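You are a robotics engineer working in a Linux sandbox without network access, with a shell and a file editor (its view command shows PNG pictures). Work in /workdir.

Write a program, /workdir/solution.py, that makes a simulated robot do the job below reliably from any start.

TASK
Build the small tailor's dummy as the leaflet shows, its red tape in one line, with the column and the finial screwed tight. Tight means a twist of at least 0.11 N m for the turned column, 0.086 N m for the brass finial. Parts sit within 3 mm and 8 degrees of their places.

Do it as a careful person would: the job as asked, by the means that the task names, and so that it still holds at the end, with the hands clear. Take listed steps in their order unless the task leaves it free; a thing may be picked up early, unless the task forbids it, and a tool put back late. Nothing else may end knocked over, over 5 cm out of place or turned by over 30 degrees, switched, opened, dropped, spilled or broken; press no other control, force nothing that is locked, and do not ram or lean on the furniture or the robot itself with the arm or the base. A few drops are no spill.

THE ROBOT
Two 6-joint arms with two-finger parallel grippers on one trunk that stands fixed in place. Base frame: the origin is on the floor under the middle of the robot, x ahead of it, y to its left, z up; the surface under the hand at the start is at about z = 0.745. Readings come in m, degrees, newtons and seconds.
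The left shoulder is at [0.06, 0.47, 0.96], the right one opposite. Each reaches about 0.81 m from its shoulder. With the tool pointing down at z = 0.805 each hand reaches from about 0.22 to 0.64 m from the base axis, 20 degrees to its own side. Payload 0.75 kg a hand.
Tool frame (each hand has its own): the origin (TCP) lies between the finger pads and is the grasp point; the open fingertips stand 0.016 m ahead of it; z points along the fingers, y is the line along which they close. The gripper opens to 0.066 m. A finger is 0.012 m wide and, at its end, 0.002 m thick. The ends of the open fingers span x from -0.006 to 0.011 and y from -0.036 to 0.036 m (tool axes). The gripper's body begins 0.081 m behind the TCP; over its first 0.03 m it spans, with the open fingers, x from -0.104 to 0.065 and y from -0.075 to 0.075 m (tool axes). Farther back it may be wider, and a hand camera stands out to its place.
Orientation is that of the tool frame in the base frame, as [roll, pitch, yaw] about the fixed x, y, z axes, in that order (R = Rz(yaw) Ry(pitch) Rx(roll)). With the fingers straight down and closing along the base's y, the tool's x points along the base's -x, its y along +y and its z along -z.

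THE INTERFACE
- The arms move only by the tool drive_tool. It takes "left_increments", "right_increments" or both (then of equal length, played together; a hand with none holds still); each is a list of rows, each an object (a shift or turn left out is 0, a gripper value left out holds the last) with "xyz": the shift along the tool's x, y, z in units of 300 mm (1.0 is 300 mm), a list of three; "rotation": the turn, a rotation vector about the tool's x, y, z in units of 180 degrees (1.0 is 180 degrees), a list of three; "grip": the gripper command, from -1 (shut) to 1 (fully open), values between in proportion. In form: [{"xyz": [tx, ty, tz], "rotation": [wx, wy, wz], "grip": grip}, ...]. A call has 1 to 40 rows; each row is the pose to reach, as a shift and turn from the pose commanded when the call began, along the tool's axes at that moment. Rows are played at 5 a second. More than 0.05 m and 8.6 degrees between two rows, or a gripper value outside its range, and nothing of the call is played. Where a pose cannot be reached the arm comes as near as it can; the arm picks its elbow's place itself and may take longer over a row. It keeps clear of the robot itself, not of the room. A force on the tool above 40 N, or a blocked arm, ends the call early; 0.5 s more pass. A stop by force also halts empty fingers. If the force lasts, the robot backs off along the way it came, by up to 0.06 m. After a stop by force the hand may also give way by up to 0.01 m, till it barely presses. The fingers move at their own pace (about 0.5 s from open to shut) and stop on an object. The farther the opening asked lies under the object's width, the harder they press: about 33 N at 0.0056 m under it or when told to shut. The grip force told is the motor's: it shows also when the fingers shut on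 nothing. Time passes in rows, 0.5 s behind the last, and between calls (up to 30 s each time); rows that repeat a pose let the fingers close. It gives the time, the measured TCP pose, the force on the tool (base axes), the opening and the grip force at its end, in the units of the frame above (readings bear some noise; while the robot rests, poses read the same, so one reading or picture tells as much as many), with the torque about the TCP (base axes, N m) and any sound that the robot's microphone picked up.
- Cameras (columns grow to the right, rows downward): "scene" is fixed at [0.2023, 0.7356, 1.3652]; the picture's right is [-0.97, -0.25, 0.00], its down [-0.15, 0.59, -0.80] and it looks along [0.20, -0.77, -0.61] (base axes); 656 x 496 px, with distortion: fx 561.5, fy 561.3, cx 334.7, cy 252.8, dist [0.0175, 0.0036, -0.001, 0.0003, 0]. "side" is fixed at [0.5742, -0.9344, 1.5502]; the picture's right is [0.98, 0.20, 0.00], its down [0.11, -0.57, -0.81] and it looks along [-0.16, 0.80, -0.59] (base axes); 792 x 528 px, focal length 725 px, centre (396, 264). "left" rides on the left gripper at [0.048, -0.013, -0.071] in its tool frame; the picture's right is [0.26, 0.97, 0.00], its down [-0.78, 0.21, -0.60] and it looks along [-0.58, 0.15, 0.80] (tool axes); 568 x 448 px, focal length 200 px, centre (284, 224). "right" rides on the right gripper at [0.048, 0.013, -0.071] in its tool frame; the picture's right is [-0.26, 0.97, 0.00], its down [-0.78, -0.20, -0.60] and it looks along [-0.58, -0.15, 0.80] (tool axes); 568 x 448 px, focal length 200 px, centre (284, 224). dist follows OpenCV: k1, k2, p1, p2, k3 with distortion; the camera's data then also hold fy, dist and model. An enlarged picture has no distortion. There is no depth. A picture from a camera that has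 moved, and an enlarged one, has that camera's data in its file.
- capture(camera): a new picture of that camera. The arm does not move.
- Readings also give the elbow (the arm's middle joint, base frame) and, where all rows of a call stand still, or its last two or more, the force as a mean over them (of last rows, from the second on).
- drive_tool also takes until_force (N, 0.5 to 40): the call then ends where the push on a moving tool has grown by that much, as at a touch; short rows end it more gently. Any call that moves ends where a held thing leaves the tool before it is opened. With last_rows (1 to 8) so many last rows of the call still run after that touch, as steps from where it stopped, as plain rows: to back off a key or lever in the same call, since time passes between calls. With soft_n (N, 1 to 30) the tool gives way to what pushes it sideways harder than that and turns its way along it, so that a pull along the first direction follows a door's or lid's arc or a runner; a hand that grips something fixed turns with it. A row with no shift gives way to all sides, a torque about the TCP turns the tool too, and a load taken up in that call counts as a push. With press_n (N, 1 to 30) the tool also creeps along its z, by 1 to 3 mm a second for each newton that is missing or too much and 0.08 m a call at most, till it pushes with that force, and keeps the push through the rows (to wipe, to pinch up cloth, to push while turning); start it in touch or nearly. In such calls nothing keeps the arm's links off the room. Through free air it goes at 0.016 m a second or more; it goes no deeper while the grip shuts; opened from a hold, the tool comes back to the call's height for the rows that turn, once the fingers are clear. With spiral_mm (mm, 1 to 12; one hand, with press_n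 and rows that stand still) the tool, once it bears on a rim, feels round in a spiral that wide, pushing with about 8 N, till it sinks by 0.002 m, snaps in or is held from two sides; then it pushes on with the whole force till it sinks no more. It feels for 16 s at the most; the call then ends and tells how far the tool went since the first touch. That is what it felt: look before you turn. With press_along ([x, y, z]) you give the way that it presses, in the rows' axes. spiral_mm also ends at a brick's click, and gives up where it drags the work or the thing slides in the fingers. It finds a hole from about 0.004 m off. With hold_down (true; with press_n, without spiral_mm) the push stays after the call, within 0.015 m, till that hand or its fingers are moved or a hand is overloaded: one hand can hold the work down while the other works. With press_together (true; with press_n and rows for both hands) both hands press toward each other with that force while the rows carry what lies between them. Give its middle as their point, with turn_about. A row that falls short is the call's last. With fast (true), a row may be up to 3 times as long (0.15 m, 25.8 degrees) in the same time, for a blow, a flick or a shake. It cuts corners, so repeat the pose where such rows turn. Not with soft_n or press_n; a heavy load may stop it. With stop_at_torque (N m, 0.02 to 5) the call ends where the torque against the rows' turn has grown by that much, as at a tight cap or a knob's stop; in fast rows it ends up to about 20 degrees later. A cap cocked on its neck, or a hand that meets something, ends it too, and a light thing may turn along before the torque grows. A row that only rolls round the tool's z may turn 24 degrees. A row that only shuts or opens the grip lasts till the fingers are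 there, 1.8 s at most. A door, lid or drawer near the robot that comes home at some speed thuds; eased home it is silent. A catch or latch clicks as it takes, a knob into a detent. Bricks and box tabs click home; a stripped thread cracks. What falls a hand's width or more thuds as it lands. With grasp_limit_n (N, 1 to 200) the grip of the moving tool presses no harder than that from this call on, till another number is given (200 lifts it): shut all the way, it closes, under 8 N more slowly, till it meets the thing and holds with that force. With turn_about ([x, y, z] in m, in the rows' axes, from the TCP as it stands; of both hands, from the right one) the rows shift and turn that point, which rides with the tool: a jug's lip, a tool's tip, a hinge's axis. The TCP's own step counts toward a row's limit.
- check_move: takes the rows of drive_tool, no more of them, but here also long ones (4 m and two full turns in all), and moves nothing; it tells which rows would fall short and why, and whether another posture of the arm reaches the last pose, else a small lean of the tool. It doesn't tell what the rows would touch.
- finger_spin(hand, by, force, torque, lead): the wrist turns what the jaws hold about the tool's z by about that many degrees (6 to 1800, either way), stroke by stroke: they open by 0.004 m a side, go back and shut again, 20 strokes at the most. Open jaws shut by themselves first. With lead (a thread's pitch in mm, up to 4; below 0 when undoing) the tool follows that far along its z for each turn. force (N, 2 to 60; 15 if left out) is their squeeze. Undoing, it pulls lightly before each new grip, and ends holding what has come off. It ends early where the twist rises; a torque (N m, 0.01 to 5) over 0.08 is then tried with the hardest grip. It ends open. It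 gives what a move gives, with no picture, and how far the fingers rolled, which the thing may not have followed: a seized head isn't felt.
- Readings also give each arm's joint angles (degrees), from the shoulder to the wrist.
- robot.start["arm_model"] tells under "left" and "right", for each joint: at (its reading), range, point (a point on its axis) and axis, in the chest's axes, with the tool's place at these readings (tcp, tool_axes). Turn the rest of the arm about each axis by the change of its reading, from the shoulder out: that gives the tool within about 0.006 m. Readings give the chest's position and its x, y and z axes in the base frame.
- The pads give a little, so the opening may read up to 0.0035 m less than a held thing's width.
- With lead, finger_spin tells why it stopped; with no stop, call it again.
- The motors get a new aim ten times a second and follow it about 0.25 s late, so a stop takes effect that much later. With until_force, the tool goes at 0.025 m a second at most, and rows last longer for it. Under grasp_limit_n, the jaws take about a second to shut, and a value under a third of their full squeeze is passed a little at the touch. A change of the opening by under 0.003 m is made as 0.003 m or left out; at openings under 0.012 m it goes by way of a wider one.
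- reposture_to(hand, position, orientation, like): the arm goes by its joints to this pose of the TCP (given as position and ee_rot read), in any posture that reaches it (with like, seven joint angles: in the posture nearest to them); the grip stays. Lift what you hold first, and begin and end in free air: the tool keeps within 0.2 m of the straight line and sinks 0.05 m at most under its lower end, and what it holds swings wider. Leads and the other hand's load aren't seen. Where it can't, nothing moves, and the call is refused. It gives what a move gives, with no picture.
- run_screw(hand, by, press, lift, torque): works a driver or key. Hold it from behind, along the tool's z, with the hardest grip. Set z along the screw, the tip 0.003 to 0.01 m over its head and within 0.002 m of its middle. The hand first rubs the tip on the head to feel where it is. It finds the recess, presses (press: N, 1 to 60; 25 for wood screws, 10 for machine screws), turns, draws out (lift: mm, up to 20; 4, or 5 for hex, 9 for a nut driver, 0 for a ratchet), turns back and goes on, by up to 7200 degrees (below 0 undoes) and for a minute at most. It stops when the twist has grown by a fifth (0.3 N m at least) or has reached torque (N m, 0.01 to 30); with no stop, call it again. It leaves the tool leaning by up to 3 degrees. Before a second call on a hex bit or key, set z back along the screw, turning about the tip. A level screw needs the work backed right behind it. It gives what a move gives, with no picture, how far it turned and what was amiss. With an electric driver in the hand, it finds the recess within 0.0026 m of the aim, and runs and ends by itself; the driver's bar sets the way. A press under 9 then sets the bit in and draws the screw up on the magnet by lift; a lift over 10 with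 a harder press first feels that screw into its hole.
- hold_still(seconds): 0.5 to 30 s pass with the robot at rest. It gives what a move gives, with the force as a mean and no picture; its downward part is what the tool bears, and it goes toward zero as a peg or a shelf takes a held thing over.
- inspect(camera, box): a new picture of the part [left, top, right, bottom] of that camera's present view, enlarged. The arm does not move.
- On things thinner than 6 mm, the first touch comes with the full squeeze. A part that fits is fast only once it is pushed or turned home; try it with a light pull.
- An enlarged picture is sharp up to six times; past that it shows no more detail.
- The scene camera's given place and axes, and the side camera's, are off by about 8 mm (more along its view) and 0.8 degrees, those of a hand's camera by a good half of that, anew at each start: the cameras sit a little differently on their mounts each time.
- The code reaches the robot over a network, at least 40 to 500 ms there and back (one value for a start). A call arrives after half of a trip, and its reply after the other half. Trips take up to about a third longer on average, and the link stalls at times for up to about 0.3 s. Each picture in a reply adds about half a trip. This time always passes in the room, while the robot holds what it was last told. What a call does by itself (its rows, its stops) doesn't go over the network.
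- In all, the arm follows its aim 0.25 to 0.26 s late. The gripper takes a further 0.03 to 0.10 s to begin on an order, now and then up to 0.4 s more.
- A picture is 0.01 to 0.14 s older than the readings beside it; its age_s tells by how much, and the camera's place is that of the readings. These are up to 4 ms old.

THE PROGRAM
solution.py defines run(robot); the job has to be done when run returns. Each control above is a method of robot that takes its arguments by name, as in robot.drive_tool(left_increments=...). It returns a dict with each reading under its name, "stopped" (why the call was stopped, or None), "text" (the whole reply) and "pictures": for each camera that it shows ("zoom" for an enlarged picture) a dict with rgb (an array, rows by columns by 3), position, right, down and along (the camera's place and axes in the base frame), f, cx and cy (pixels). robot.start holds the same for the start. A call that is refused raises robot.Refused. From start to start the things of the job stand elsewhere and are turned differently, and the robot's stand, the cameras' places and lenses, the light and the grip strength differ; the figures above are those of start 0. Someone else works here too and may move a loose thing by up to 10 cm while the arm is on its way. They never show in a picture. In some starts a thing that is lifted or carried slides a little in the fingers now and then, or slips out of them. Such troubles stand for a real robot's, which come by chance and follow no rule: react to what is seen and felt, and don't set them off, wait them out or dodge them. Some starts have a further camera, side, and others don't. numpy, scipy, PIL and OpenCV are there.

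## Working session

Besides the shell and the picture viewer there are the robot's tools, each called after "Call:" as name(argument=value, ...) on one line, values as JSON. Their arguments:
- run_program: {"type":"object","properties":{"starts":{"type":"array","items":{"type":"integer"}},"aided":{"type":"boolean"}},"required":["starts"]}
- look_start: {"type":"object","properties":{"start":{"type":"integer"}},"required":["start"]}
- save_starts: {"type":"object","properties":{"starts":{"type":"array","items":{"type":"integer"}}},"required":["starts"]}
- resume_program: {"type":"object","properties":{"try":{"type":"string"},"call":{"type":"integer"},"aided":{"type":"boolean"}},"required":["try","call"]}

Start 0 reads:
t: 0.0
left_position: [0.327, 0.1341, 1.0498]
left_ee_rot: [179.0, -0.8, 179.7]
left_ft_force: [-0.4, -0.8, 0.8]
left_ft_torque: [0.02, 0.01, 0.01]
left_finger_gap: 0.066
left_grip_force: 0.1
left_joint angles: [51.5, 14.7, 0.0, 72.5, 0.1, 94.1, 51.1]
left_elbow: [0.143, 0.3651, 1.2351]
right_position: [0.3133, -0.1637, 1.0529]
right_ee_rot: [-179.2, -0.8, -179.8]
right_ft_force: [1.2, 0.1, -0.6]
right_ft_torque: [-0.03, 0.0, -0.02]
right_finger_gap: 0.066
right_grip_force: 0.2
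right_joint angles: [50.4, 8.2, 0.0, 81.1, 0.1, 91.9, 50.1]
right_elbow: [0.1249, -0.3921, 1.2481]
chest position: [-0.0, -0.0, 0.96]
chest axes: [[1.0, -0.0002, 0.0], [0.0002, 1.0, 0.0], [0.0, 0.0, 1.0]]
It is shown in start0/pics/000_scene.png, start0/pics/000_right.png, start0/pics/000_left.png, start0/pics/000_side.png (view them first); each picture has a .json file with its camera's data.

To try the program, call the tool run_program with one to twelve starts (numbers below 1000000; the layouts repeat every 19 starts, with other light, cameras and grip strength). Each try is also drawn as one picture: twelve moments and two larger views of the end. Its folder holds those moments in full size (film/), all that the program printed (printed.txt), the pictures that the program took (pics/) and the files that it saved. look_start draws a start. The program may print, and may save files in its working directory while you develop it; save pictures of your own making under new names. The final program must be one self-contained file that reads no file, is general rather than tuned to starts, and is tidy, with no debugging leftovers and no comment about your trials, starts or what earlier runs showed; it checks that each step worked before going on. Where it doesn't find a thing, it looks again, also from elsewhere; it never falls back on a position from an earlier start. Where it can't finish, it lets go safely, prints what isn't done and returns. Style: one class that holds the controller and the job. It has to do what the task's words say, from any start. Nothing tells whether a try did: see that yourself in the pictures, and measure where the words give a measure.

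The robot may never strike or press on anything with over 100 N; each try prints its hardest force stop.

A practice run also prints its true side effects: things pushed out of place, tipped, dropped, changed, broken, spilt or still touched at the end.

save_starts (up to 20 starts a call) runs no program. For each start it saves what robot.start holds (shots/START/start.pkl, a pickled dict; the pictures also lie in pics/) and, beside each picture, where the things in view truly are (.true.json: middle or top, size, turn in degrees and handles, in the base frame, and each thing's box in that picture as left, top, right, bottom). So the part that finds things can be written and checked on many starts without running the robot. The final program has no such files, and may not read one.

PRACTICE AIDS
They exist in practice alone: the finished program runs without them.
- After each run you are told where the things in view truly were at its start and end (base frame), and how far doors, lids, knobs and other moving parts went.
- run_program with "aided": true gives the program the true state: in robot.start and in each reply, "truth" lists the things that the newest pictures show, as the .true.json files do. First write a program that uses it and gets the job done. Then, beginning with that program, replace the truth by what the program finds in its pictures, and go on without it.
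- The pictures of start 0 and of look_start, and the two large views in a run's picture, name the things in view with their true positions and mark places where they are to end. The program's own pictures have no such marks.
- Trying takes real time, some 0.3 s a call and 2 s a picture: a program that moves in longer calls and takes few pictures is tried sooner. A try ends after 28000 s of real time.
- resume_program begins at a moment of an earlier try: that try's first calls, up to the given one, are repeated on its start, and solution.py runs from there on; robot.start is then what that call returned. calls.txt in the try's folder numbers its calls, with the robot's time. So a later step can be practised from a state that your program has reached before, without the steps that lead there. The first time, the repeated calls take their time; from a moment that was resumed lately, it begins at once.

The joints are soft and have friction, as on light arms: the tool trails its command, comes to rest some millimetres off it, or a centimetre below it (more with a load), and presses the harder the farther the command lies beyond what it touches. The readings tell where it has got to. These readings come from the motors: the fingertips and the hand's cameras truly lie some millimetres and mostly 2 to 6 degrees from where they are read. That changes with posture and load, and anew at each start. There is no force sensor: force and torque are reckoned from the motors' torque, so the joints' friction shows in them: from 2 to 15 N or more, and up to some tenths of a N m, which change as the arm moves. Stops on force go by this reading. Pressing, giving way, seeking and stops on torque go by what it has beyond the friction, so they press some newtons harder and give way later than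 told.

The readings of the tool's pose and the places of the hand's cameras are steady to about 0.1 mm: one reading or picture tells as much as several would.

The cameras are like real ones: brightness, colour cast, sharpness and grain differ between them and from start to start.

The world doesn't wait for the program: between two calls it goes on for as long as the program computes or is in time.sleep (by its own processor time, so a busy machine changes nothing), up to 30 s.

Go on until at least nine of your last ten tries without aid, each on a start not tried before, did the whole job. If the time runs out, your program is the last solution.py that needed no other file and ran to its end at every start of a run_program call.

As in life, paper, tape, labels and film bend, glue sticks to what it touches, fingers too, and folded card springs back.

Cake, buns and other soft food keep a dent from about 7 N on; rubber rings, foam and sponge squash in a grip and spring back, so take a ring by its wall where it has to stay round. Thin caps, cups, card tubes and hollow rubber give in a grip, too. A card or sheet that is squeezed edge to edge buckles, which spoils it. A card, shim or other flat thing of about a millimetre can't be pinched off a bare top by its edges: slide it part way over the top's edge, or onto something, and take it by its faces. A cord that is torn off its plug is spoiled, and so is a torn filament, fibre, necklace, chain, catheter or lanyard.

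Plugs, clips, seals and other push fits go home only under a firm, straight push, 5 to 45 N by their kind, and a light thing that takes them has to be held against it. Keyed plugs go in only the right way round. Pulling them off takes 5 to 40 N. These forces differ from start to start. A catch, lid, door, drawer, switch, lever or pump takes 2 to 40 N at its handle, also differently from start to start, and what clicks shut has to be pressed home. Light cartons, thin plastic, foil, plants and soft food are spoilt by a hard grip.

```bash
cd /workdir; ls -laR . | head -50; cat start0/pics/*.json; nproc; free -g; python3 -V; pip list 2>/dev/null
```

```text
.:
total 16
drwxr-xr-x  4 agent agent 4096 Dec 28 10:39 .
drwxr-xr-x 22 root  root  4096 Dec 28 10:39 ..
drwxr-xr-x  2 agent agent 4096 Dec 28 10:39 pics
drwxr-xr-x  3 agent agent 4096 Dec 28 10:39 start0

./pics:
total 8
drwxr-xr-x 2 agent agent 4096 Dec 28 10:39 .
drwxr-xr-x 4 agent agent 4096 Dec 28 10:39 ..

./start0:
total 12
drwxr-xr-x 3 agent agent 4096 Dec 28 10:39 .
drwxr-xr-x 4 agent agent 4096 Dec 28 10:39 ..
drwxr-xr-x 2 agent agent 4096 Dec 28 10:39 pics

./start0/pics:
total 1664
drwxr-xr-x 2 agent agent   4096 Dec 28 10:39 .
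drwxr-xr-x 3 agent agent   4096 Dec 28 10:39 ..
-rw-r--r-- 1 agent agent    196 Jan  1  1970 000_left.json
-rw-r--r-- 1 agent agent 376364 Jan  1  1970 000_left.png
-rw-r--r-- 1 agent agent    201 Jan  1  1970 000_right.json
-rw-r--r-- 1 agent agent 279946 Jan  1  1970 000_right.png
-rw-r--r-- 1 agent agent    274 Jan  1  1970 000_scene.json
-rw-r--r-- 1 agent agent 451718 Jan  1  1970 000_scene.png
-rw-r--r-- 1 agent agent    197 Jan  1  1970 000_side.json
-rw-r--r-- 1 agent agent 562868 Jan  1  1970 000_side.png
{"position": [0.28, 0.1205, 1.1203], "right": [-0.2495, 0.9681, 0.0211], "down": [0.7854, 0.1896, 0.5892], "along": [0.5664, 0.1636, -0.8077], "f": 200.5, "cx": 284.0, "cy": 224.0, "age_s": 0.032}{"position": [0.2663, -0.1511, 1.1245], "right": [0.2531, 0.9673, -0.0164], "down": [0.7841, -0.1951, 0.5891], "along": [0.5667, -0.1619, -0.8079], "f": 200.5, "cx": 284.0, "cy": 224.0, "age_s": 0.024}{"position": [0.2023, 0.7356, 1.3652], "right": [-0.9674, -0.2532, 0.0], "down": [-0.1534, 0.5859, -0.7957], "along": [0.2015, -0.7698, -0.6057], "f": 561.5, "cx": 334.7, "cy": 252.8, "fy": 561.3, "dist": [0.0175, 0.0036, -0.001, 0.0003, 0], "model": "radial", "age_s": 0.1}{"position": [0.5742, -0.9344, 1.5502], "right": [0.9807, 0.1953, 0.0], "down": [0.1144, -0.5743, -0.8106], "along": [-0.1583, 0.795, -0.5856], "f": 725.3, "cx": 396.0, "cy": 264.0, "age_s": 0.103}2
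               total        used        free      shared  buff/cache   available
Mem:               3           0           3           0           0           3
Swap:              0           0           0
Python 3.13.15
```

View /workdir/start0/pics/000_scene.png

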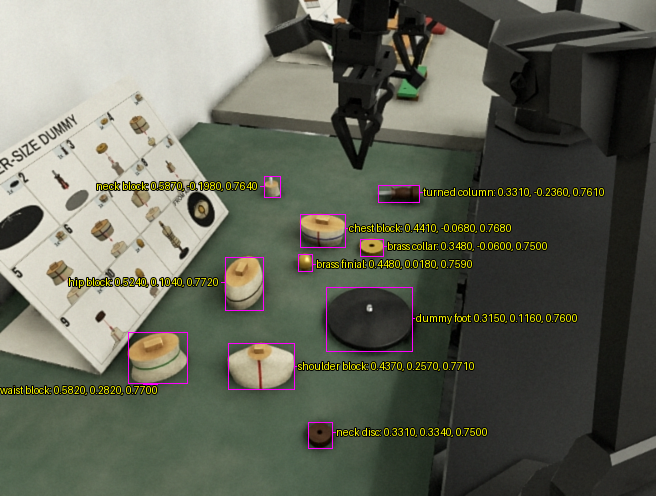

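View /workdir/start0/pics/000_side.png

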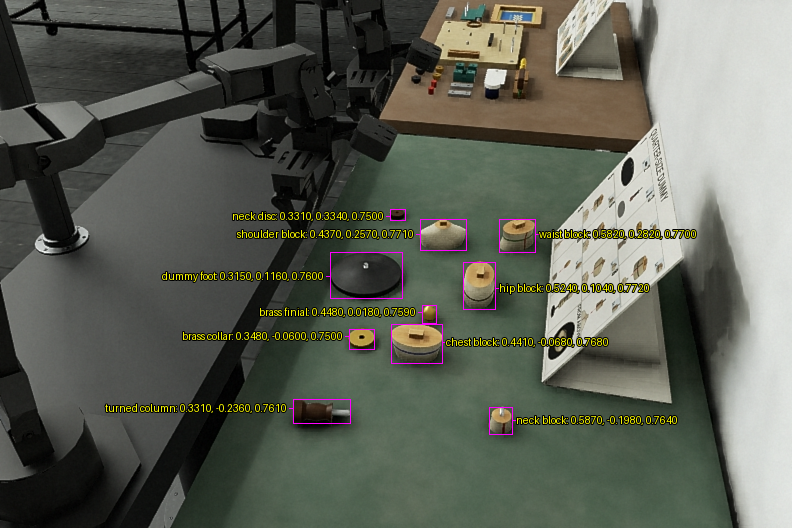

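View /workdir/start0/pics/000_left.png

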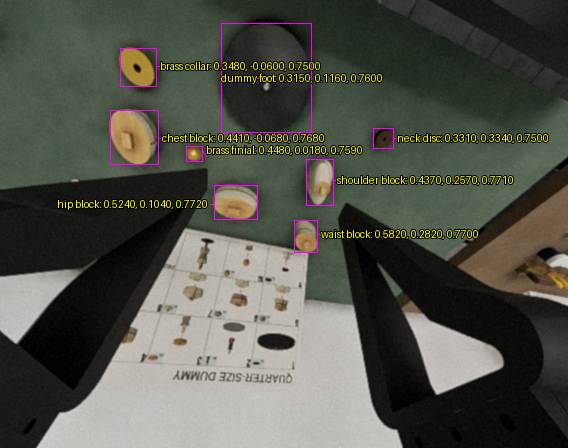

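View /workdir/start0/pics/000_right.png

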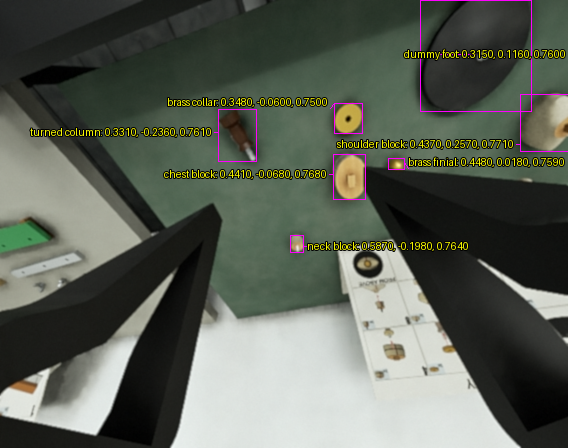

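Call:
save_starts(starts=[0,1,2,3,4,5,6,7,8,9,10,11,12,13,14,15,16,17,18])

```text
shots/0: start.pkl, pics/000_scene.true.json, pics/000_right.true.json, pics/000_left.true.json, pics/000_side.true.json
shots/1: start.pkl, pics/000_scene.true.json, pics/000_right.true.json, pics/000_left.true.json, pics/000_side.true.json
shots/2: start.pkl, pics/000_scene.true.json, pics/000_right.true.json, pics/000_left.true.json, pics/000_side.true.json
shots/3: start.pkl, pics/000_scene.true.json, pics/000_right.true.json, pics/000_left.true.json, pics/000_side.true.json
shots/4: start.pkl, pics/000_scene.true.json, pics/000_right.true.json, pics/000_left.true.json, pics/000_side.true.json
shots/5: start.pkl, pics/000_scene.true.json, pics/000_right.true.json, pics/000_left.true.json, pics/000_side.true.json
shots/6: start.pkl, pics/000_scene.true.json, pics/000_right.true.json, pics/000_left.true.json, pics/000_side.true.json
shots/7: start.pkl, pics/000_scene.true.json, pics/000_right.true.json, pics/000_left.true.json, pics/000_side.true.json
shots/8: start.pkl, pics/000_scene.true.json, pics/000_right.true.json, pics/000_left.true.json, pics/000_side.true.json
shots/9: start.pkl, pics/000_scene.true.json, pics/000_right.true.json, pics/000_left.true.json, pics/000_side.true.json
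shots/10: start.pkl, pics/000_scene.true.json, pics/000_right.true.json, pics/000_left.true.json, pics/000_side.true.json
shots/11: start.pkl, pics/000_scene.true.json, pics/000_right.true.json, pics/000_left.true.json, pics/000_side.true.json
shots/12: start.pkl, pics/000_scene.true.json, pics/000_right.true.json, pics/000_left.true.json, pics/000_side.true.json
shots/13: start.pkl, pics/000_scene.true.json, pics/000_right.true.json, pics/000_left.true.json, pics/000_side.true.json
shots/14: start.pkl, pics/000_scene.true.json, pics/000_right.true.json, pics/000_left.true.json, pics/000_side.true.json
shots/15: start.pkl, pics/000_scene.true.json, pics/000_right.true.json, pics/000_left.true.json, pics/000_side.true.json
shots/16: start.pkl, pics/000_scene.true.json, pics/000_right.true.json, pics/000_left.true.json, pics/000_side.true.json
shots/17: start.pkl, pics/000_scene.true.json, pics/000_right.true.json, pics/000_left.true.json, pics/000_side.true.json
shots/18: start.pkl, pics/000_scene.true.json, pics/000_right.true.json, pics/000_left.true.json, pics/000_side.true.json
```

```bash
cd /workdir; ls -R shots | head -40; python3 -c "
import numpy, scipy, cv2, PIL; print(numpy.__version__, scipy.__version__, cv2.__version__, PIL.__version__)"; python3 -c "import torch" ; python3 -c "import sklearn"; python3 -c "import matplotlib"; which gcc g++ cc
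```

```text
shots:
0
1
10
11
12
13
14
15
16
17
18
2
3
4
5
6
7
8
9

shots/0:
pics
start.pkl

shots/0/pics:
000_left.json
000_left.png
000_left.true.json
000_right.json
000_right.png
000_right.true.json
000_scene.json
000_scene.png
000_scene.true.json
000_side.json
000_side.png
000_side.true.json

shots/1:
2.3.5 1.16.1 4.12.0 12.3.0Traceback (most recent call last):
  File "<string>", line 1, in <module>
    import torch
ModuleNotFoundError: No module named 'torch'
Traceback (most recent call last):
  File "<string>", line 1, in <module>
    import sklearn
ModuleNotFoundError: No module named 'sklearn'
Traceback (most recent call last):
  File "<string>", line 1, in <module>
    import matplotlib
ModuleNotFoundError: No module named 'matplotlib'
which: no gcc in (/usr/local/sbin:/usr/local/bin:/usr/sbin:/usr/bin:/sbin:/bin)
which: no g++ in (/usr/local/sbin:/usr/local/bin:/usr/sbin:/usr/bin:/sbin:/bin)
which: no cc in (/usr/local/sbin:/usr/local/bin:/usr/sbin:/usr/bin:/sbin:/bin)
```

```bash
cd /workdir; cat shots/0/pics/000_scene.true.json; echo; python3 -c "
import pickle
s=pickle.load(open('shots/0/start.pkl','rb'))
for k,v in s.items():
    if k=='pictures':
        for c,p in v.items(): print(c,{a:(b if a!='rgb' else b.shape) for a,b in p.items()})
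    else: print(k,repr(v))
"
```

```text
{"time_s": 0.0, "things": [{"name": "dummy foot", "centre": [0.315, 0.116, 0.76], "size": [0.132, 0.132, 0.03], "yaw": -161.0, "tilt": 0, "foot_top_z": [0.745, 0.775], "box": [326, 287, 412, 351]}, {"name": "brass collar", "centre": [0.348, -0.06, 0.75], "size": [0.043, 0.043, 0.01], "yaw": -157.0, "tilt": 0, "foot_top_z": [0.745, 0.755], "box": [360, 239, 383, 256]}, {"name": "hip block", "centre": [0.524, 0.104, 0.772], "size": [0.087, 0.055, 0.055], "yaw": 91.0, "tilt": 0, "foot_top_z": [0.745, 0.8], "box": [225, 257, 263, 310]}, {"name": "waist block", "centre": [0.582, 0.282, 0.77], "size": [0.077, 0.05, 0.05], "yaw": 42.0, "tilt": 0, "foot_top_z": [0.745, 0.795], "box": [128, 332, 187, 383]}, {"name": "chest block", "centre": [0.441, -0.068, 0.768], "size": [0.082, 0.056, 0.047], "yaw": -179.0, "tilt": 0, "foot_top_z": [0.745, 0.792], "box": [300, 214, 345, 247]}, {"name": "shoulder block", "centre": [0.437, 0.257, 0.771], "size": [0.091, 0.054, 0.053], "yaw": -163.0, "tilt": 0, "foot_top_z": [0.745, 0.798], "box": [228, 343, 294, 389]}, {"name": "neck block", "centre": [0.587, -0.198, 0.764], "size": [0.033, 0.03, 0.038], "yaw": 20.0, "tilt": 0, "foot_top_z": [0.745, 0.783], "box": [264, 176, 280, 197]}, {"name": "neck disc", "centre": [0.331, 0.334, 0.75], "size": [0.032, 0.032, 0.01], "yaw": 170.0, "tilt": 0, "foot_top_z": [0.745, 0.755], "box": [308, 422, 332, 448]}, {"name": "turned column", "centre": [0.331, -0.236, 0.761], "size": [0.035, 0.035, 0.081], "yaw": 11.0, "tilt": 93, "foot_top_z": [0.741, 0.781], "box": [378, 185, 419, 202]}, {"name": "brass finial", "centre": [0.448, 0.018, 0.759], "size": [0.025, 0.025, 0.029], "yaw": -146.0, "tilt": 0, "foot_top_z": [0.745, 0.774], "box": [298, 254, 312, 271]}]}
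stopped None
text 't: 0.0\nleft_position: [0.327, 0.1341, 1.0498]\nleft_ee_rot: [179.0, -0.8, 179.7]\nleft_ft_force: [-0.4, -0.8, 0.8]\nleft_ft_torque: [0.02, 0.01, 0.01]\nleft_finger_gap: 0.066\nleft_grip_force: 0.1\nleft_joint angles: [51.5, 14.7, 0.0, 72.5, 0.1, 94.1, 51.1]\nleft_elbow: [0.143, 0.3651, 1.2351]\nright_position: [0.3133, -0.1637, 1.0529]\nright_ee_rot: [-179.2, -0.8, -179.8]\nright_ft_force: [1.2, 0.1, -0.6]\nright_ft_torque: [-0.03, 0.0, -0.02]\nright_finger_gap: 0.066\nright_grip_force: 0.2\nright_joint angles: [50.4, 8.2, 0.0, 81.1, 0.1, 91.9, 50.1]\nright_elbow: [0.1249, -0.3921, 1.2481]\nchest position: [-0.0, -0.0, 0.96]\nchest axes: [[1.0, -0.0002, 0.0], [0.0002, 1.0, 0.0], [0.0, 0.0, 1.0]]'
t 0.0
left_position [0.327, 0.1341, 1.0498]
left_ee_rot [179.0, -0.8, 179.7]
left_ft_force [-0.4, -0.8, 0.8]
left_ft_torque [0.02, 0.01, 0.01]
left_finger_gap 0.066
left_grip_force 0.1
left_joint angles [51.5, 14.7, 0.0, 72.5, 0.1, 94.1, 51.1]
left_elbow [0.143, 0.3651, 1.2351]
right_position [0.3133, -0.1637, 1.0529]
right_ee_rot [-179.2, -0.8, -179.8]
right_ft_force [1.2, 0.1, -0.6]
right_ft_torque [-0.03, 0.0, -0.02]
right_finger_gap 0.066
right_grip_force 0.2
right_joint angles [50.4, 8.2, 0.0, 81.1, 0.1, 91.9, 50.1]
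right_elbow [0.1249, -0.3921, 1.2481]
chest position [-0.0, -0.0, 0.96]
chest axes [[1.0, -0.0002, 0.0], [0.0002, 1.0, 0.0], [0.0, 0.0, 1.0]]
scene {'position': array([0.2023, 0.7356, 1.3652]), 'right': array([-0.9674, -0.2532,  0.    ]), 'down': array([-0.1534,  0.5859, -0.7957]), 'along': array([ 0.2015, -0.7698, -0.6057]), 'f': 561.5, 'cx': 334.7, 'cy': 252.8, 'fy': 561.3, 'dist': array([ 0.0175,  0.0036, -0.001 ,  0.0003,  0.    ]), 'model': 'radial', 'age_s': 0.1, 'rgb': (496, 656, 3)}
right {'position': array([ 0.2663, -0.1511,  1.1245]), 'right': array([ 0.2531,  0.9673, -0.0164]), 'down': array([ 0.7841, -0.1951,  0.5891]), 'along': array([ 0.5667, -0.1619, -0.8079]), 'f': 200.5, 'cx': 284.0, 'cy': 224.0, 'age_s': 0.024, 'rgb': (448, 568, 3)}
left {'position': array([0.28  , 0.1205, 1.1203]), 'right': array([-0.2495,  0.9681,  0.0211]), 'down': array([0.7854, 0.1896, 0.5892]), 'along': array([ 0.5664,  0.1636, -0.8077]), 'f': 200.5, 'cx': 284.0, 'cy': 224.0, 'age_s': 0.032, 'rgb': (448, 568, 3)}
side {'position': array([ 0.5742, -0.9344,  1.5502]), 'right': array([0.9807, 0.1953, 0.    ]), 'down': array([ 0.1144, -0.5743, -0.8106]), 'along': array([-0.1583,  0.795 , -0.5856]), 'f': 725.3, 'cx': 396.0, 'cy': 264.0, 'age_s': 0.103, 'rgb': (528, 792, 3)}
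arm_model {'left': {'at': [51.46, 14.73, 0.0, 72.48, 0.08, 94.1, 51.13], 'range': [[-175.0, 175.0], [-104.0, 70.0], [0.0, 0.0], [2.0, 178.0], [-175.0, 175.0], [-105.0, 126.0], [-175.0, 175.0]], 'point': [[0.06, 0.47, -0.048], [0.06, 0.47, 0.0], [0.06, 0.47, 0.0], [0.1434, 0.3653, 0.275], [0.2678, 0.209, 0.2848], [0.3301, 0.1309, 0.2896], [0.3285, 0.1327, 0.1849]], 'axis': [[0.0, 0.0, -1.0], [0.7822, 0.623, 0.0], [0.0, 0.0, 0.0], [0.7822, 0.623, 0.0], [-0.6223, 0.7813, -0.0487], [0.7823, 0.6229, -0.0014], [0.0153, -0.017, 0.9997]], 'slides': [False, False, False, False, False, False, False], 'tcp': [0.3271, 0.1343, 0.0899], 'tool_axes': [[-0.9999, 0.005, 0.0146], [0.0052, 0.9998, 0.0169], [-0.0146, 0.017, -0.9998]]}, 'right': {'at': [50.37, 8.18, 0.0, 81.05, 0.11, 91.95, 50.08], 'range': [[-175.0, 175.0], [-104.0, 70.0], [0.0, 0.0], [2.0, 178.0], [-175.0, 175.0], [-105.0, 126.0], [-175.0, 175.0]], 'point': [[0.06, -0.47, -0.0481], [0.06, -0.47, 0.0], [0.06, -0.47, 0.0], [0.1248, -0.3917, 0.2885], [0.2524, -0.2377, 0.2911], [0.3161, -0.1607, 0.2925], [0.3146, -0.1622, 0.1878]], 'axis': [[0.0, 0.0, 1.0], [-0.7702, 0.6378, 0.0], [0.0, 0.0, 0.0], [-0.7702, 0.6378, 0.0], [0.6377, 0.7701, 0.0134], [-0.7702, 0.6378, 0.0019], [-0.0146, -0.0147, -0.9998]], 'slides': [False, False, False, False, False, False, False], 'tcp': [0.3133, -0.1636, 0.0928], 'tool_axes': [[-0.9999, -0.0042, 0.0139], [-0.0044, 0.9999, -0.0146], [-0.0138, -0.0147, -0.9998]]}}
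```

Call:
look_start(start=1)

```text
t: 0.0
left_position: [0.3261, 0.1374, 1.0462]
left_ee_rot: [179.0, -0.8, 179.8]
left_ft_force: [-0.1, 1.1, -0.5]
left_ft_torque: [-0.01, -0.02, -0.01]
left_finger_gap: 0.066
left_grip_force: 0.2
left_joint angles: [51.3, 14.0, 0.0, 74.2, 0.0, 93.0, 51.1]
left_elbow: [0.1409, 0.3681, 1.237]
right_position: [0.3224, -0.1442, 1.0407]
right_ee_rot: [-179.1, -0.8, -179.7]
right_ft_force: [0.3, -0.5, -0.2]
right_ft_torque: [0.0, -0.01, 0.0]
right_finger_gap: 0.066
right_grip_force: 0.1
right_joint angles: [51.1, 12.4, 0.0, 77.6, 0.1, 91.2, 50.7]
right_elbow: [0.1369, -0.3749, 1.2401]
chest position: [-0.0, 0.0, 0.9598]
chest axes: [[1.0, 0.0, 0.0], [0.0, 1.0, 0.0], [0.0, 0.0, 1.0]]
pictures: runs/002_start1/pics/000_scene.png, runs/002_start1/pics/000_right.png, runs/002_start1/pics/000_left.png, runs/002_start1/pics/000_side.png
```

```bash
cd /workdir; mkdir -p v; cat > mont.py <<'E'
import pickle, numpy as np, cv2, json
ims=[]
for i in range(19):
    s=pickle.load(open(f'shots/{i}/start.pkl','rb'))
    p=s['pictures']
    print(i,list(p),p['scene']['rgb'].shape,np.round(p['scene']['position'],2),p['scene']['f'],p['left']['f'],p['left']['rgb'].shape, s['chest position'], p['side']['position'] if 'side' in p else '')
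    im=cv2.resize(p['scene']['rgb'],(492,372))
    cv2.putText(im,str(i),(5,25),0,0.8,(255,0,0),2)
    ims.append(im)
ims.append(ims[0]*0)
for k in range(2):
    sub=ims[k*12:(k+1)*12]
    rows=[np.hstack(sub[j:j+4]) for j in range(0,len(sub),4)]
    cv2.imwrite(f'v/m{k}.png',np.vstack(rows)[...,::-1])
for i in range(19):
    t=json.load(open(f'shots/{i}/pics/000_scene.true.json'))
    print(i)
    for o in t['things']: print('   ',o['name'],o['centre'],o['size'],o['yaw'],o['tilt'],o['foot_top_z'])
E
python3 mont.py
```

```text
0 ['scene', 'right', 'left', 'side'] (496, 656, 3) [0.2  0.74 1.37] 561.5 200.5 (448, 568, 3) [-0.0, -0.0, 0.96] [ 0.5742 -0.9344  1.5502]
1 ['scene', 'right', 'left', 'side'] (496, 656, 3) [ 0.11 -0.86  1.62] 676.9 200.5 (448, 568, 3) [-0.0, 0.0, 0.9598] [ 0.681  -0.4371  1.5471]
2 ['scene', 'right', 'left', 'side'] (496, 656, 3) [ 0.7  -0.47  1.49] 556.4 200.5 (448, 568, 3) [0.0, -0.0001, 0.9601] [0.2634 0.2501 1.7608]
3 ['scene', 'right', 'left', 'side'] (496, 656, 3) [ 0.6  -0.48  1.39] 575.8 200.5 (448, 568, 3) [-0.0001, 0.0, 0.96] [ 0.0398 -0.425   1.922 ]
4 ['scene', 'right', 'left', 'side'] (496, 656, 3) [0.15 0.67 1.67] 468.6 200.5 (448, 568, 3) [-0.0003, 0.0, 0.96] [-0.0404 -0.3048  1.6681]
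5 ['scene', 'right', 'left', 'side'] (496, 656, 3) [-0.4   1.32  1.83] 676.9 200.5 (448, 568, 3) [-0.0, 0.0, 0.9601] [0.2134 0.8888 1.4266]
6 ['scene', 'right', 'left', 'side'] (496, 656, 3) [0.73 0.72 1.43] 596.0 200.5 (448, 568, 3) [0.0001, -0.0, 0.9601] [-0.3093  0.8869  1.6261]
7 ['scene', 'right', 'left', 'side'] (496, 656, 3) [0.07 0.89 1.37] 648.4 200.5 (448, 568, 3) [0.0001, 0.0001, 0.9602] [-0.1429  1.4953  1.7463]
8 ['scene', 'right', 'left', 'side'] (496, 656, 3) [-0.03 -0.5   1.85] 676.9 200.5 (448, 568, 3) [-0.0001, -0.0001, 0.9599] [-0.4135  1.0027  2.1309]
9 ['scene', 'right', 'left', 'side'] (496, 656, 3) [0.09 0.79 1.5 ] 676.9 200.5 (448, 568, 3) [-0.0, -0.0001, 0.96] [0.7032 0.5812 1.6221]
10 ['scene', 'right', 'left', 'side'] (496, 656, 3) [0.13 0.73 1.58] 470.9 200.5 (448, 568, 3) [-0.0001, 0.0001, 0.9602] [-0.1197  1.257   2.0591]
11 ['scene', 'right', 'left', 'side'] (496, 656, 3) [-0.11  1.2   1.57] 676.9 200.5 (448, 568, 3) [0.0001, -0.0, 0.9602] [0.6101 0.9835 1.3895]
12 ['scene', 'right', 'left', 'side'] (496, 656, 3) [0.23 0.83 1.48] 501.8 200.5 (448, 568, 3) [0.0001, 0.0001, 0.96] [ 0.6518 -0.2453  1.6274]
13 ['scene', 'right', 'left', 'side'] (496, 656, 3) [0.21 0.96 1.38] 580.6 200.5 (448, 568, 3) [-0.0, 0.0, 0.9599] [-0.4177  1.4131  1.7502]
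14 ['scene', 'right', 'left', 'side'] (496, 656, 3) [0.74 0.41 1.64] 450.4 200.5 (448, 568, 3) [0.0, -0.0002, 0.96] [0.073  0.7334 1.9179]
15 ['scene', 'right', 'left', 'side'] (496, 656, 3) [-0.16 -0.32  1.39] 654.4 200.5 (448, 568, 3) [0.0001, -0.0001, 0.96] [-0.2942  1.4849  1.7785]
16 ['scene', 'right', 'left', 'side'] (496, 656, 3) [0.09 0.9  1.38] 561.3 200.5 (448, 568, 3) [0.0, -0.0, 0.96] [-0.1076 -0.2252  1.5254]
17 ['scene', 'right', 'left', 'side'] (496, 656, 3) [ 0.28 -0.55  1.48] 588.8 200.5 (448, 568, 3) [-0.0001, 0.0001, 0.9598] [0.7686 0.7822 1.8531]
18 ['scene', 'right', 'left', 'side'] (496, 656, 3) [-0.01  0.83  1.43] 584.5 200.5 (448, 568, 3) [0.0001, 0.0001, 0.9601] [-0.1196 -0.3039  1.4351]
0
    dummy foot [0.315, 0.116, 0.76] [0.132, 0.132, 0.03] -161.0 0 [0.745, 0.775]
    brass collar [0.348, -0.06, 0.75] [0.043, 0.043, 0.01] -157.0 0 [0.745, 0.755]
    hip block [0.524, 0.104, 0.772] [0.087, 0.055, 0.055] 91.0 0 [0.745, 0.8]
    waist block [0.582, 0.282, 0.77] [0.077, 0.05, 0.05] 42.0 0 [0.745, 0.795]
    chest block [0.441, -0.068, 0.768] [0.082, 0.056, 0.047] -179.0 0 [0.745, 0.792]
    shoulder block [0.437, 0.257, 0.771] [0.091, 0.054, 0.053] -163.0 0 [0.745, 0.798]
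    neck block [0.587, -0.198, 0.764] [0.033, 0.03, 0.038] 20.0 0 [0.745, 0.783]
    neck disc [0.331, 0.334, 0.75] [0.032, 0.032, 0.01] 170.0 0 [0.745, 0.755]
    turned column [0.331, -0.236, 0.761] [0.035, 0.035, 0.081] 11.0 93 [0.741, 0.781]
    brass finial [0.448, 0.018, 0.759] [0.025, 0.025, 0.029] -146.0 0 [0.745, 0.774]
1
    dummy foot [0.43, 0.02, 0.76] [0.132, 0.132, 0.03] 121.0 0 [0.745, 0.775]
    brass collar [0.452, 0.192, 0.75] [0.043, 0.043, 0.01] 172.0 0 [0.745, 0.755]
    hip block [0.584, 0.027, 0.772] [0.087, 0.055, 0.055] 89.0 0 [0.745, 0.8]
    waist block [0.54, 0.286, 0.77] [0.077, 0.05, 0.05] -161.0 0 [0.745, 0.795]
    chest block [0.325, -0.157, 0.768] [0.082, 0.056, 0.047] 159.0 0 [0.745, 0.792]
    shoulder block [0.661, 0.39, 0.771] [0.091, 0.054, 0.053] -141.0 0 [0.745, 0.798]
    neck block [0.521, 0.172, 0.764] [0.033, 0.03, 0.038] -78.0 0 [0.745, 0.783]
    neck disc [0.613, 0.157, 0.75] [0.032, 0.032, 0.01] 43.0 0 [0.745, 0.755]
    turned column [0.499, -0.212, 0.761] [0.035, 0.035, 0.081] 148.0 93 [0.741, 0.781]
    brass finial [0.394, 0.24, 0.759] [0.025, 0.025, 0.029] 114.0 0 [0.745, 0.774]
2
    dummy foot [0.443, 0.102, 0.76] [0.132, 0.132, 0.03] -55.0 0 [0.745, 0.775]
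    brass collar [0.352, 0.286, 0.75] [0.043, 0.043, 0.01] 114.0 0 [0.745, 0.755]
    hip block [0.457, -0.238, 0.772] [0.087, 0.055, 0.055] 105.0 0 [0.745, 0.8]
    waist block [0.364, 0.426, 0.77] [0.077, 0.05, 0.05] 113.0 0 [0.745, 0.795]
    chest block [0.345, -0.117, 0.768] [0.082, 0.056, 0.047] -150.0 0 [0.745, 0.792]
    shoulder block [0.558, 0.395, 0.771] [0.091, 0.054, 0.053] -73.0 0 [0.745, 0.798]
    neck block [0.538, -0.114, 0.764] [0.033, 0.03, 0.038] 116.0 0 [0.745, 0.783]
    neck disc [0.444, 0.25, 0.75] [0.032, 0.032, 0.01] 58.0 0 [0.745, 0.755]
    turned column [0.462, -0.066, 0.761] [0.035, 0.035, 0.081] -113.0 93 [0.741, 0.781]
    brass finial [0.471, 0.335, 0.759] [0.025, 0.025, 0.029] 8.0 0 [0.745, 0.774]
    leaflet [0.757, 0.074, 0.878] [0.42, 0.193, 0.265] -92.0 0 [0.745, 1.01]
3
    dummy foot [0.306, 0.234, 0.76] [0.132, 0.132, 0.03] 102.0 0 [0.745, 0.775]
    brass collar [0.51, 0.273, 0.75] [0.043, 0.043, 0.01] -149.0 0 [0.745, 0.755]
    hip block [0.556, 0.145, 0.772] [0.087, 0.055, 0.055] 2.0 0 [0.745, 0.8]
    waist block [0.501, 0.402, 0.77] [0.077, 0.05, 0.05] 151.0 0 [0.745, 0.795]
    chest block [0.344, -0.105, 0.768] [0.082, 0.056, 0.047] -87.0 0 [0.745, 0.792]
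    shoulder block [0.516, 0.553, 0.771] [0.091, 0.054, 0.053] -69.0 0 [0.745, 0.798]
    neck block [0.541, -0.017, 0.764] [0.033, 0.03, 0.038] 177.0 0 [0.745, 0.783]
    neck disc [0.366, 0.108, 0.75] [0.032, 0.032, 0.01] 4.0 0 [0.745, 0.755]
    turned column [0.473, 0.043, 0.761] [0.035, 0.035, 0.081] 18.0 93 [0.741, 0.781]
    brass finial [0.414, 0.482, 0.759] [0.025, 0.025, 0.029] 141.0 0 [0.745, 0.774]
    leaflet [0.732, 0.202, 0.878] [0.42, 0.193, 0.265] -86.0 0 [0.745, 1.01]
4
    dummy foot [0.56, 0.078, 0.76] [0.132, 0.132, 0.03] -143.0 0 [0.745, 0.775]
    brass collar [0.314, 0.168, 0.75] [0.043, 0.043, 0.01] 79.0 0 [0.745, 0.755]
    hip block [0.575, -0.285, 0.772] [0.087, 0.055, 0.055] -174.0 0 [0.745, 0.8]
    waist block [0.446, 0.512, 0.77] [0.077, 0.05, 0.05] -21.0 0 [0.745, 0.795]
    chest block [0.411, -0.221, 0.768] [0.082, 0.056, 0.047] -109.0 0 [0.745, 0.792]
    shoulder block [0.62, 0.362, 0.771] [0.091, 0.054, 0.053] 104.0 0 [0.745, 0.798]
    neck block [0.294, -0.032, 0.764] [0.033, 0.03, 0.038] 93.0 0 [0.745, 0.783]
    neck disc [0.485, 0.317, 0.75] [0.032, 0.032, 0.01] -144.0 0 [0.745, 0.755]
    turned column [0.527, -0.097, 0.761] [0.035, 0.035, 0.081] -112.0 93 [0.741, 0.781]
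    brass finial [0.436, 0.066, 0.759] [0.025, 0.025, 0.029] 92.0 0 [0.745, 0.774]
5
    dummy foot [0.351, 0.115, 0.76] [0.132, 0.132, 0.03] 154.0 0 [0.745, 0.775]
    brass collar [0.508, 0.094, 0.75] [0.043, 0.043, 0.01] -78.0 0 [0.745, 0.755]
    hip block [0.371, -0.263, 0.772] [0.087, 0.055, 0.055] 115.0 0 [0.745, 0.8]
    waist block [0.447, 0.267, 0.77] [0.077, 0.05, 0.05] 178.0 0 [0.745, 0.795]
    chest block [0.311, -0.079, 0.768] [0.082, 0.056, 0.047] -13.0 0 [0.745, 0.792]
    shoulder block [0.412, 0.411, 0.771] [0.091, 0.054, 0.053] -42.0 0 [0.745, 0.798]
    neck block [0.506, 0.331, 0.764] [0.033, 0.03, 0.038] 135.0 0 [0.745, 0.783]
    neck disc [0.486, 0.536, 0.75] [0.032, 0.032, 0.01] -16.0 0 [0.745, 0.755]
    turned column [0.335, 0.303, 0.761] [0.035, 0.035, 0.081] -144.0 93 [0.741, 0.781]
    brass finial [0.313, 0.389, 0.759] [0.025, 0.025, 0.029] -142.0 0 [0.745, 0.774]
    leaflet [0.712, 0.172, 0.878] [0.42, 0.193, 0.265] -91.0 0 [0.745, 1.01]
6
    dummy foot [0.44, 0.057, 0.76] [0.132, 0.132, 0.03] -117.0 0 [0.745, 0.775]
    brass collar [0.473, 0.329, 0.75] [0.043, 0.043, 0.01] 122.0 0 [0.745, 0.755]
    hip block [0.498, -0.106, 0.772] [0.087, 0.055, 0.055] 72.0 0 [0.745, 0.8]
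    waist block [0.375, 0.399, 0.77] [0.077, 0.05, 0.05] -130.0 0 [0.745, 0.795]
    chest block [0.387, -0.164, 0.768] [0.082, 0.056, 0.047] 95.0 0 [0.745, 0.792]
    shoulder block [0.482, 0.221, 0.771] [0.091, 0.054, 0.053] 153.0 0 [0.745, 0.798]
    neck block [0.324, -0.31, 0.764] [0.033, 0.03, 0.038] 88.0 0 [0.745, 0.783]
    neck disc [0.312, 0.264, 0.75] [0.032, 0.032, 0.01] -50.0 0 [0.745, 0.755]
    turned column [0.298, -0.09, 0.761] [0.035, 0.035, 0.081] -110.0 93 [0.741, 0.781]
    brass finial [0.274, 0.169, 0.759] [0.025, 0.025, 0.029] -54.0 0 [0.745, 0.774]
    leaflet [0.692, 0.07, 0.878] [0.42, 0.193, 0.265] -82.0 0 [0.745, 1.01]
7
    dummy foot [0.493, 0.039, 0.76] [0.132, 0.132, 0.03] 11.0 0 [0.745, 0.775]
    brass collar [0.369, 0.24, 0.75] [0.043, 0.043, 0.01] 155.0 0 [0.745, 0.755]
    hip block [0.383, -0.145, 0.772] [0.087, 0.055, 0.055] -21.0 0 [0.745, 0.8]
    waist block [0.338, 0.402, 0.77] [0.077, 0.05, 0.05] 16.0 0 [0.745, 0.795]
    chest block [0.533, -0.106, 0.768] [0.082, 0.056, 0.047] 105.0 0 [0.745, 0.792]
    shoulder block [0.443, 0.331, 0.771] [0.091, 0.054, 0.053] 89.0 0 [0.745, 0.798]
    neck block [0.307, 0.101, 0.764] [0.033, 0.03, 0.038] 94.0 0 [0.745, 0.783]
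    neck disc [0.436, 0.524, 0.75] [0.032, 0.032, 0.01] 93.0 0 [0.745, 0.755]
    turned column [0.494, 0.224, 0.761] [0.035, 0.035, 0.081] 141.0 93 [0.741, 0.781]
    brass finial [0.197, 0.505, 0.759] [0.025, 0.025, 0.029] -102.0 0 [0.745, 0.774]
    leaflet [0.696, 0.171, 0.878] [0.42, 0.193, 0.265] -90.0 0 [0.745, 1.01]
8
    dummy foot [0.263, 0.228, 0.76] [0.132, 0.132, 0.03] -91.0 0 [0.745, 0.775]
    brass collar [0.258, 0.376, 0.75] [0.043, 0.043, 0.01] -76.0 0 [0.745, 0.755]
    hip block [0.435, -0.03, 0.772] [0.087, 0.055, 0.055] -85.0 0 [0.745, 0.8]
    waist block [0.535, 0.39, 0.77] [0.077, 0.05, 0.05] -83.0 0 [0.745, 0.795]
    chest block [0.24, 0.059, 0.768] [0.082, 0.056, 0.047] 19.0 0 [0.745, 0.792]
    shoulder block [0.414, 0.454, 0.771] [0.091, 0.054, 0.053] -20.0 0 [0.745, 0.798]
    neck block [0.455, 0.253, 0.764] [0.033, 0.03, 0.038] 88.0 0 [0.745, 0.783]
    neck disc [0.217, 0.481, 0.75] [0.032, 0.032, 0.01] 134.0 0 [0.745, 0.755]
    turned column [0.524, 0.152, 0.761] [0.035, 0.035, 0.081] -125.0 93 [0.741, 0.781]
    brass finial [0.441, 0.377, 0.759] [0.025, 0.025, 0.029] -29.0 0 [0.745, 0.774]
    leaflet [0.704, 0.132, 0.878] [0.42, 0.193, 0.265] -84.0 0 [0.745, 1.01]
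9
    dummy foot [0.386, 0.219, 0.76] [0.132, 0.132, 0.03] -81.0 0 [0.745, 0.775]
    brass collar [0.292, 0.401, 0.75] [0.043, 0.043, 0.01] 96.0 0 [0.745, 0.755]
    hip block [0.387, -0.113, 0.772] [0.087, 0.055, 0.055] 115.0 0 [0.745, 0.8]
    waist block [0.542, 0.546, 0.77] [0.077, 0.05, 0.05] -22.0 0 [0.745, 0.795]
    chest block [0.491, 0.041, 0.768] [0.082, 0.056, 0.047] -120.0 0 [0.745, 0.792]
    shoulder block [0.398, 0.375, 0.771] [0.091, 0.054, 0.053] -37.0 0 [0.745, 0.798]
    neck block [0.532, 0.153, 0.764] [0.033, 0.03, 0.038] 89.0 0 [0.745, 0.783]
    neck disc [0.491, 0.375, 0.75] [0.032, 0.032, 0.01] 43.0 0 [0.745, 0.755]
    turned column [0.229, 0.208, 0.761] [0.035, 0.035, 0.081] -137.0 93 [0.741, 0.781]
    brass finial [0.491, 0.307, 0.759] [0.025, 0.025, 0.029] 83.0 0 [0.745, 0.774]
    leaflet [0.692, 0.239, 0.878] [0.42, 0.193, 0.265] -92.0 0 [0.745, 1.01]
10
    dummy foot [0.511, 0.056, 0.76] [0.132, 0.132, 0.03] 11.0 0 [0.745, 0.775]
    brass collar [0.376, 0.251, 0.75] [0.043, 0.043, 0.01] 44.0 0 [0.745, 0.755]
    hip block [0.341, -0.006, 0.772] [0.087, 0.055, 0.055] 137.0 0 [0.745, 0.8]
    waist block [0.574, 0.346, 0.77] [0.077, 0.05, 0.05] -78.0 0 [0.745, 0.795]
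    chest block [0.517, -0.165, 0.768] [0.082, 0.056, 0.047] 142.0 0 [0.745, 0.792]
    shoulder block [0.491, 0.511, 0.771] [0.091, 0.054, 0.053] 143.0 0 [0.745, 0.798]
    neck block [0.476, 0.346, 0.764] [0.033, 0.03, 0.038] -160.0 0 [0.745, 0.783]
    neck disc [0.378, 0.548, 0.75] [0.032, 0.032, 0.01] 138.0 0 [0.745, 0.755]
    turned column [0.301, 0.157, 0.761] [0.035, 0.035, 0.081] -91.0 93 [0.741, 0.781]
    brass finial [0.397, 0.166, 0.759] [0.025, 0.025, 0.029] 46.0 0 [0.745, 0.774]
11
    dummy foot [0.449, 0.313, 0.76] [0.132, 0.132, 0.03] -11.0 0 [0.745, 0.775]
    brass collar [0.35, 0.643, 0.75] [0.043, 0.043, 0.01] 94.0 0 [0.745, 0.755]
    hip block [0.387, 0.112, 0.772] [0.087, 0.055, 0.055] -105.0 0 [0.745, 0.8]
    waist block [0.268, 0.522, 0.77] [0.077, 0.05, 0.05] 134.0 0 [0.745, 0.795]
    chest block [0.369, -0.112, 0.768] [0.082, 0.056, 0.047] -131.0 0 [0.745, 0.792]
    shoulder block [0.478, 0.511, 0.771] [0.091, 0.054, 0.053] 58.0 0 [0.745, 0.798]
    neck block [0.474, 0.009, 0.764] [0.033, 0.03, 0.038] -90.0 0 [0.745, 0.783]
    neck disc [0.481, 0.167, 0.75] [0.032, 0.032, 0.01] -52.0 0 [0.745, 0.755]
    turned column [0.579, 0.275, 0.761] [0.035, 0.035, 0.081] 71.0 93 [0.741, 0.781]
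    brass finial [0.457, 0.094, 0.759] [0.025, 0.025, 0.029] 2.0 0 [0.745, 0.774]
    leaflet [0.745, 0.219, 0.878] [0.42, 0.193, 0.265] -90.0 0 [0.745, 1.01]
12
    dummy foot [0.319, 0.247, 0.76] [0.132, 0.132, 0.03] -106.0 0 [0.745, 0.775]
    brass collar [0.495, 0.303, 0.75] [0.043, 0.043, 0.01] 95.0 0 [0.745, 0.755]
    hip block [0.456, -0.157, 0.772] [0.087, 0.055, 0.055] -112.0 0 [0.745, 0.8]
    waist block [0.378, 0.522, 0.77] [0.077, 0.05, 0.05] -73.0 0 [0.745, 0.795]
    chest block [0.331, -0.056, 0.768] [0.082, 0.056, 0.047] 51.0 0 [0.745, 0.792]
    shoulder block [0.522, 0.443, 0.771] [0.091, 0.054, 0.053] 24.0 0 [0.745, 0.798]
    neck block [0.353, 0.046, 0.764] [0.033, 0.03, 0.038] -107.0 0 [0.745, 0.783]
    neck disc [0.473, 0.165, 0.75] [0.032, 0.032, 0.01] -118.0 0 [0.745, 0.755]
    turned column [0.473, 0.071, 0.761] [0.035, 0.035, 0.081] 117.0 93 [0.741, 0.781]
    brass finial [0.585, 0.213, 0.759] [0.025, 0.025, 0.029] 63.0 0 [0.745, 0.774]
13
    dummy foot [0.319, 0.199, 0.76] [0.132, 0.132, 0.03] 172.0 0 [0.745, 0.775]
    brass collar [0.548, 0.264, 0.75] [0.043, 0.043, 0.01] 91.0 0 [0.745, 0.755]
    hip block [0.543, -0.154, 0.772] [0.087, 0.055, 0.055] 133.0 0 [0.745, 0.8]
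    waist block [0.403, 0.512, 0.77] [0.077, 0.05, 0.05] 58.0 0 [0.745, 0.795]
    chest block [0.36, 0.037, 0.768] [0.082, 0.056, 0.047] -175.0 0 [0.745, 0.792]
    shoulder block [0.305, 0.386, 0.771] [0.091, 0.054, 0.053] -40.0 0 [0.745, 0.798]
    neck block [0.332, -0.101, 0.764] [0.033, 0.03, 0.038] 39.0 0 [0.745, 0.783]
    neck disc [0.493, 0.163, 0.75] [0.032, 0.032, 0.01] -159.0 0 [0.745, 0.755]
    turned column [0.556, -0.025, 0.761] [0.035, 0.035, 0.081] 10.0 93 [0.741, 0.781]
    brass finial [0.517, 0.448, 0.759] [0.025, 0.025, 0.029] -163.0 0 [0.745, 0.774]
    leaflet [0.703, 0.293, 0.878] [0.42, 0.193, 0.265] -89.0 0 [0.745, 1.01]
14
    dummy foot [0.476, -0.073, 0.76] [0.132, 0.132, 0.03] 65.0 0 [0.745, 0.775]
    brass collar [0.548, 0.392, 0.75] [0.043, 0.043, 0.01] -133.0 0 [0.745, 0.755]
    hip block [0.452, -0.307, 0.772] [0.087, 0.055, 0.055] -92.0 0 [0.745, 0.8]
    waist block [0.546, 0.264, 0.77] [0.077, 0.05, 0.05] 2.0 0 [0.745, 0.795]
    chest block [0.29, -0.243, 0.768] [0.082, 0.056, 0.047] -4.0 0 [0.745, 0.792]
    shoulder block [0.377, 0.235, 0.771] [0.091, 0.054, 0.053] -52.0 0 [0.745, 0.798]
    neck block [0.589, 0.115, 0.764] [0.033, 0.03, 0.038] -51.0 0 [0.745, 0.783]
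    neck disc [0.393, 0.07, 0.75] [0.032, 0.032, 0.01] 158.0 0 [0.745, 0.755]
    turned column [0.285, 0.03, 0.761] [0.035, 0.035, 0.081] -90.0 93 [0.741, 0.781]
    brass finial [0.517, 0.185, 0.759] [0.025, 0.025, 0.029] 33.0 0 [0.745, 0.774]
    leaflet [0.753, 0.161, 0.878] [0.42, 0.193, 0.265] -95.0 0 [0.745, 1.01]
15
    dummy foot [0.343, 0.323, 0.76] [0.132, 0.132, 0.03] -7.0 0 [0.745, 0.775]
    brass collar [0.308, 0.105, 0.75] [0.043, 0.043, 0.01] -62.0 0 [0.745, 0.755]
    hip block [0.513, -0.05, 0.772] [0.087, 0.055, 0.055] 152.0 0 [0.745, 0.8]
    waist block [0.298, 0.487, 0.77] [0.077, 0.05, 0.05] 151.0 0 [0.745, 0.795]
    chest block [0.369, -0.015, 0.768] [0.082, 0.056, 0.047] 17.0 0 [0.745, 0.792]
    shoulder block [0.425, 0.552, 0.771] [0.091, 0.054, 0.053] 160.0 0 [0.745, 0.798]
    neck block [0.465, 0.335, 0.764] [0.033, 0.03, 0.038] 3.0 0 [0.745, 0.783]
    neck disc [0.4, 0.201, 0.75] [0.032, 0.032, 0.01] -85.0 0 [0.745, 0.755]
    turned column [0.496, 0.21, 0.761] [0.035, 0.035, 0.081] -88.0 93 [0.741, 0.781]
    brass finial [0.454, 0.08, 0.759] [0.025, 0.025, 0.029] -156.0 0 [0.745, 0.774]
    leaflet [0.642, 0.244, 0.878] [0.42, 0.193, 0.265] -92.0 0 [0.745, 1.01]
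16
    dummy foot [0.395, 0.34, 0.76] [0.132, 0.132, 0.03] -28.0 0 [0.745, 0.775]
    brass collar [0.375, 0.197, 0.75] [0.043, 0.043, 0.01] 13.0 0 [0.745, 0.755]
    hip block [0.286, 0.02, 0.772] [0.087, 0.055, 0.055] 101.0 0 [0.745, 0.8]
    waist block [0.296, 0.546, 0.77] [0.077, 0.05, 0.05] 55.0 0 [0.745, 0.795]
    chest block [0.376, -0.154, 0.768] [0.082, 0.056, 0.047] -95.0 0 [0.745, 0.792]
    shoulder block [0.619, 0.462, 0.771] [0.091, 0.054, 0.053] 13.0 0 [0.745, 0.798]
    neck block [0.3, 0.119, 0.764] [0.033, 0.03, 0.038] -15.0 0 [0.745, 0.783]
    neck disc [0.519, 0.496, 0.75] [0.032, 0.032, 0.01] 88.0 0 [0.745, 0.755]
    turned column [0.466, 0.19, 0.761] [0.035, 0.035, 0.081] 50.0 93 [0.741, 0.781]
    brass finial [0.372, 0.586, 0.759] [0.025, 0.025, 0.029] -141.0 0 [0.745, 0.774]
    leaflet [0.678, 0.188, 0.878] [0.42, 0.193, 0.265] -92.0 0 [0.745, 1.01]
17
    dummy foot [0.309, 0.126, 0.76] [0.132, 0.132, 0.03] -157.0 0 [0.745, 0.775]
    brass collar [0.598, 0.279, 0.75] [0.043, 0.043, 0.01] 38.0 0 [0.745, 0.755]
    hip block [0.526, -0.088, 0.772] [0.087, 0.055, 0.055] -94.0 0 [0.745, 0.8]
    waist block [0.398, 0.269, 0.77] [0.077, 0.05, 0.05] 155.0 0 [0.745, 0.795]
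    chest block [0.329, -0.161, 0.768] [0.082, 0.056, 0.047] 155.0 0 [0.745, 0.792]
    shoulder block [0.654, 0.374, 0.771] [0.091, 0.054, 0.053] -88.0 0 [0.745, 0.798]
    neck block [0.499, -0.002, 0.764] [0.033, 0.03, 0.038] 59.0 0 [0.745, 0.783]
    neck disc [0.515, 0.327, 0.75] [0.032, 0.032, 0.01] 111.0 0 [0.745, 0.755]
    turned column [0.475, 0.16, 0.761] [0.035, 0.035, 0.081] 77.0 93 [0.741, 0.781]
    brass finial [0.549, 0.13, 0.759] [0.025, 0.025, 0.029] -102.0 0 [0.745, 0.774]
18
    dummy foot [0.379, 0.229, 0.76] [0.132, 0.132, 0.03] -10.0 0 [0.745, 0.775]
    brass collar [0.394, 0.429, 0.75] [0.043, 0.043, 0.01] 172.0 0 [0.745, 0.755]
    hip block [0.501, -0.035, 0.772] [0.087, 0.055, 0.055] 128.0 0 [0.745, 0.8]
    waist block [0.503, 0.364, 0.77] [0.077, 0.05, 0.05] -22.0 0 [0.745, 0.795]
    chest block [0.507, 0.136, 0.768] [0.082, 0.056, 0.047] -93.0 0 [0.745, 0.792]
    shoulder block [0.477, 0.508, 0.771] [0.091, 0.054, 0.053] 17.0 0 [0.745, 0.798]
    neck block [0.256, 0.341, 0.764] [0.033, 0.03, 0.038] -73.0 0 [0.745, 0.783]
    neck disc [0.205, 0.553, 0.75] [0.032, 0.032, 0.01] 110.0 0 [0.745, 0.755]
    turned column [0.34, -0.074, 0.761] [0.035, 0.035, 0.081] -101.0 93 [0.741, 0.781]
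    brass finial [0.278, 0.104, 0.759] [0.025, 0.025, 0.029] -126.0 0 [0.745, 0.774]
    leaflet [0.703, 0.273, 0.878] [0.42, 0.193, 0.265] -95.0 0 [0.745, 1.01]
```

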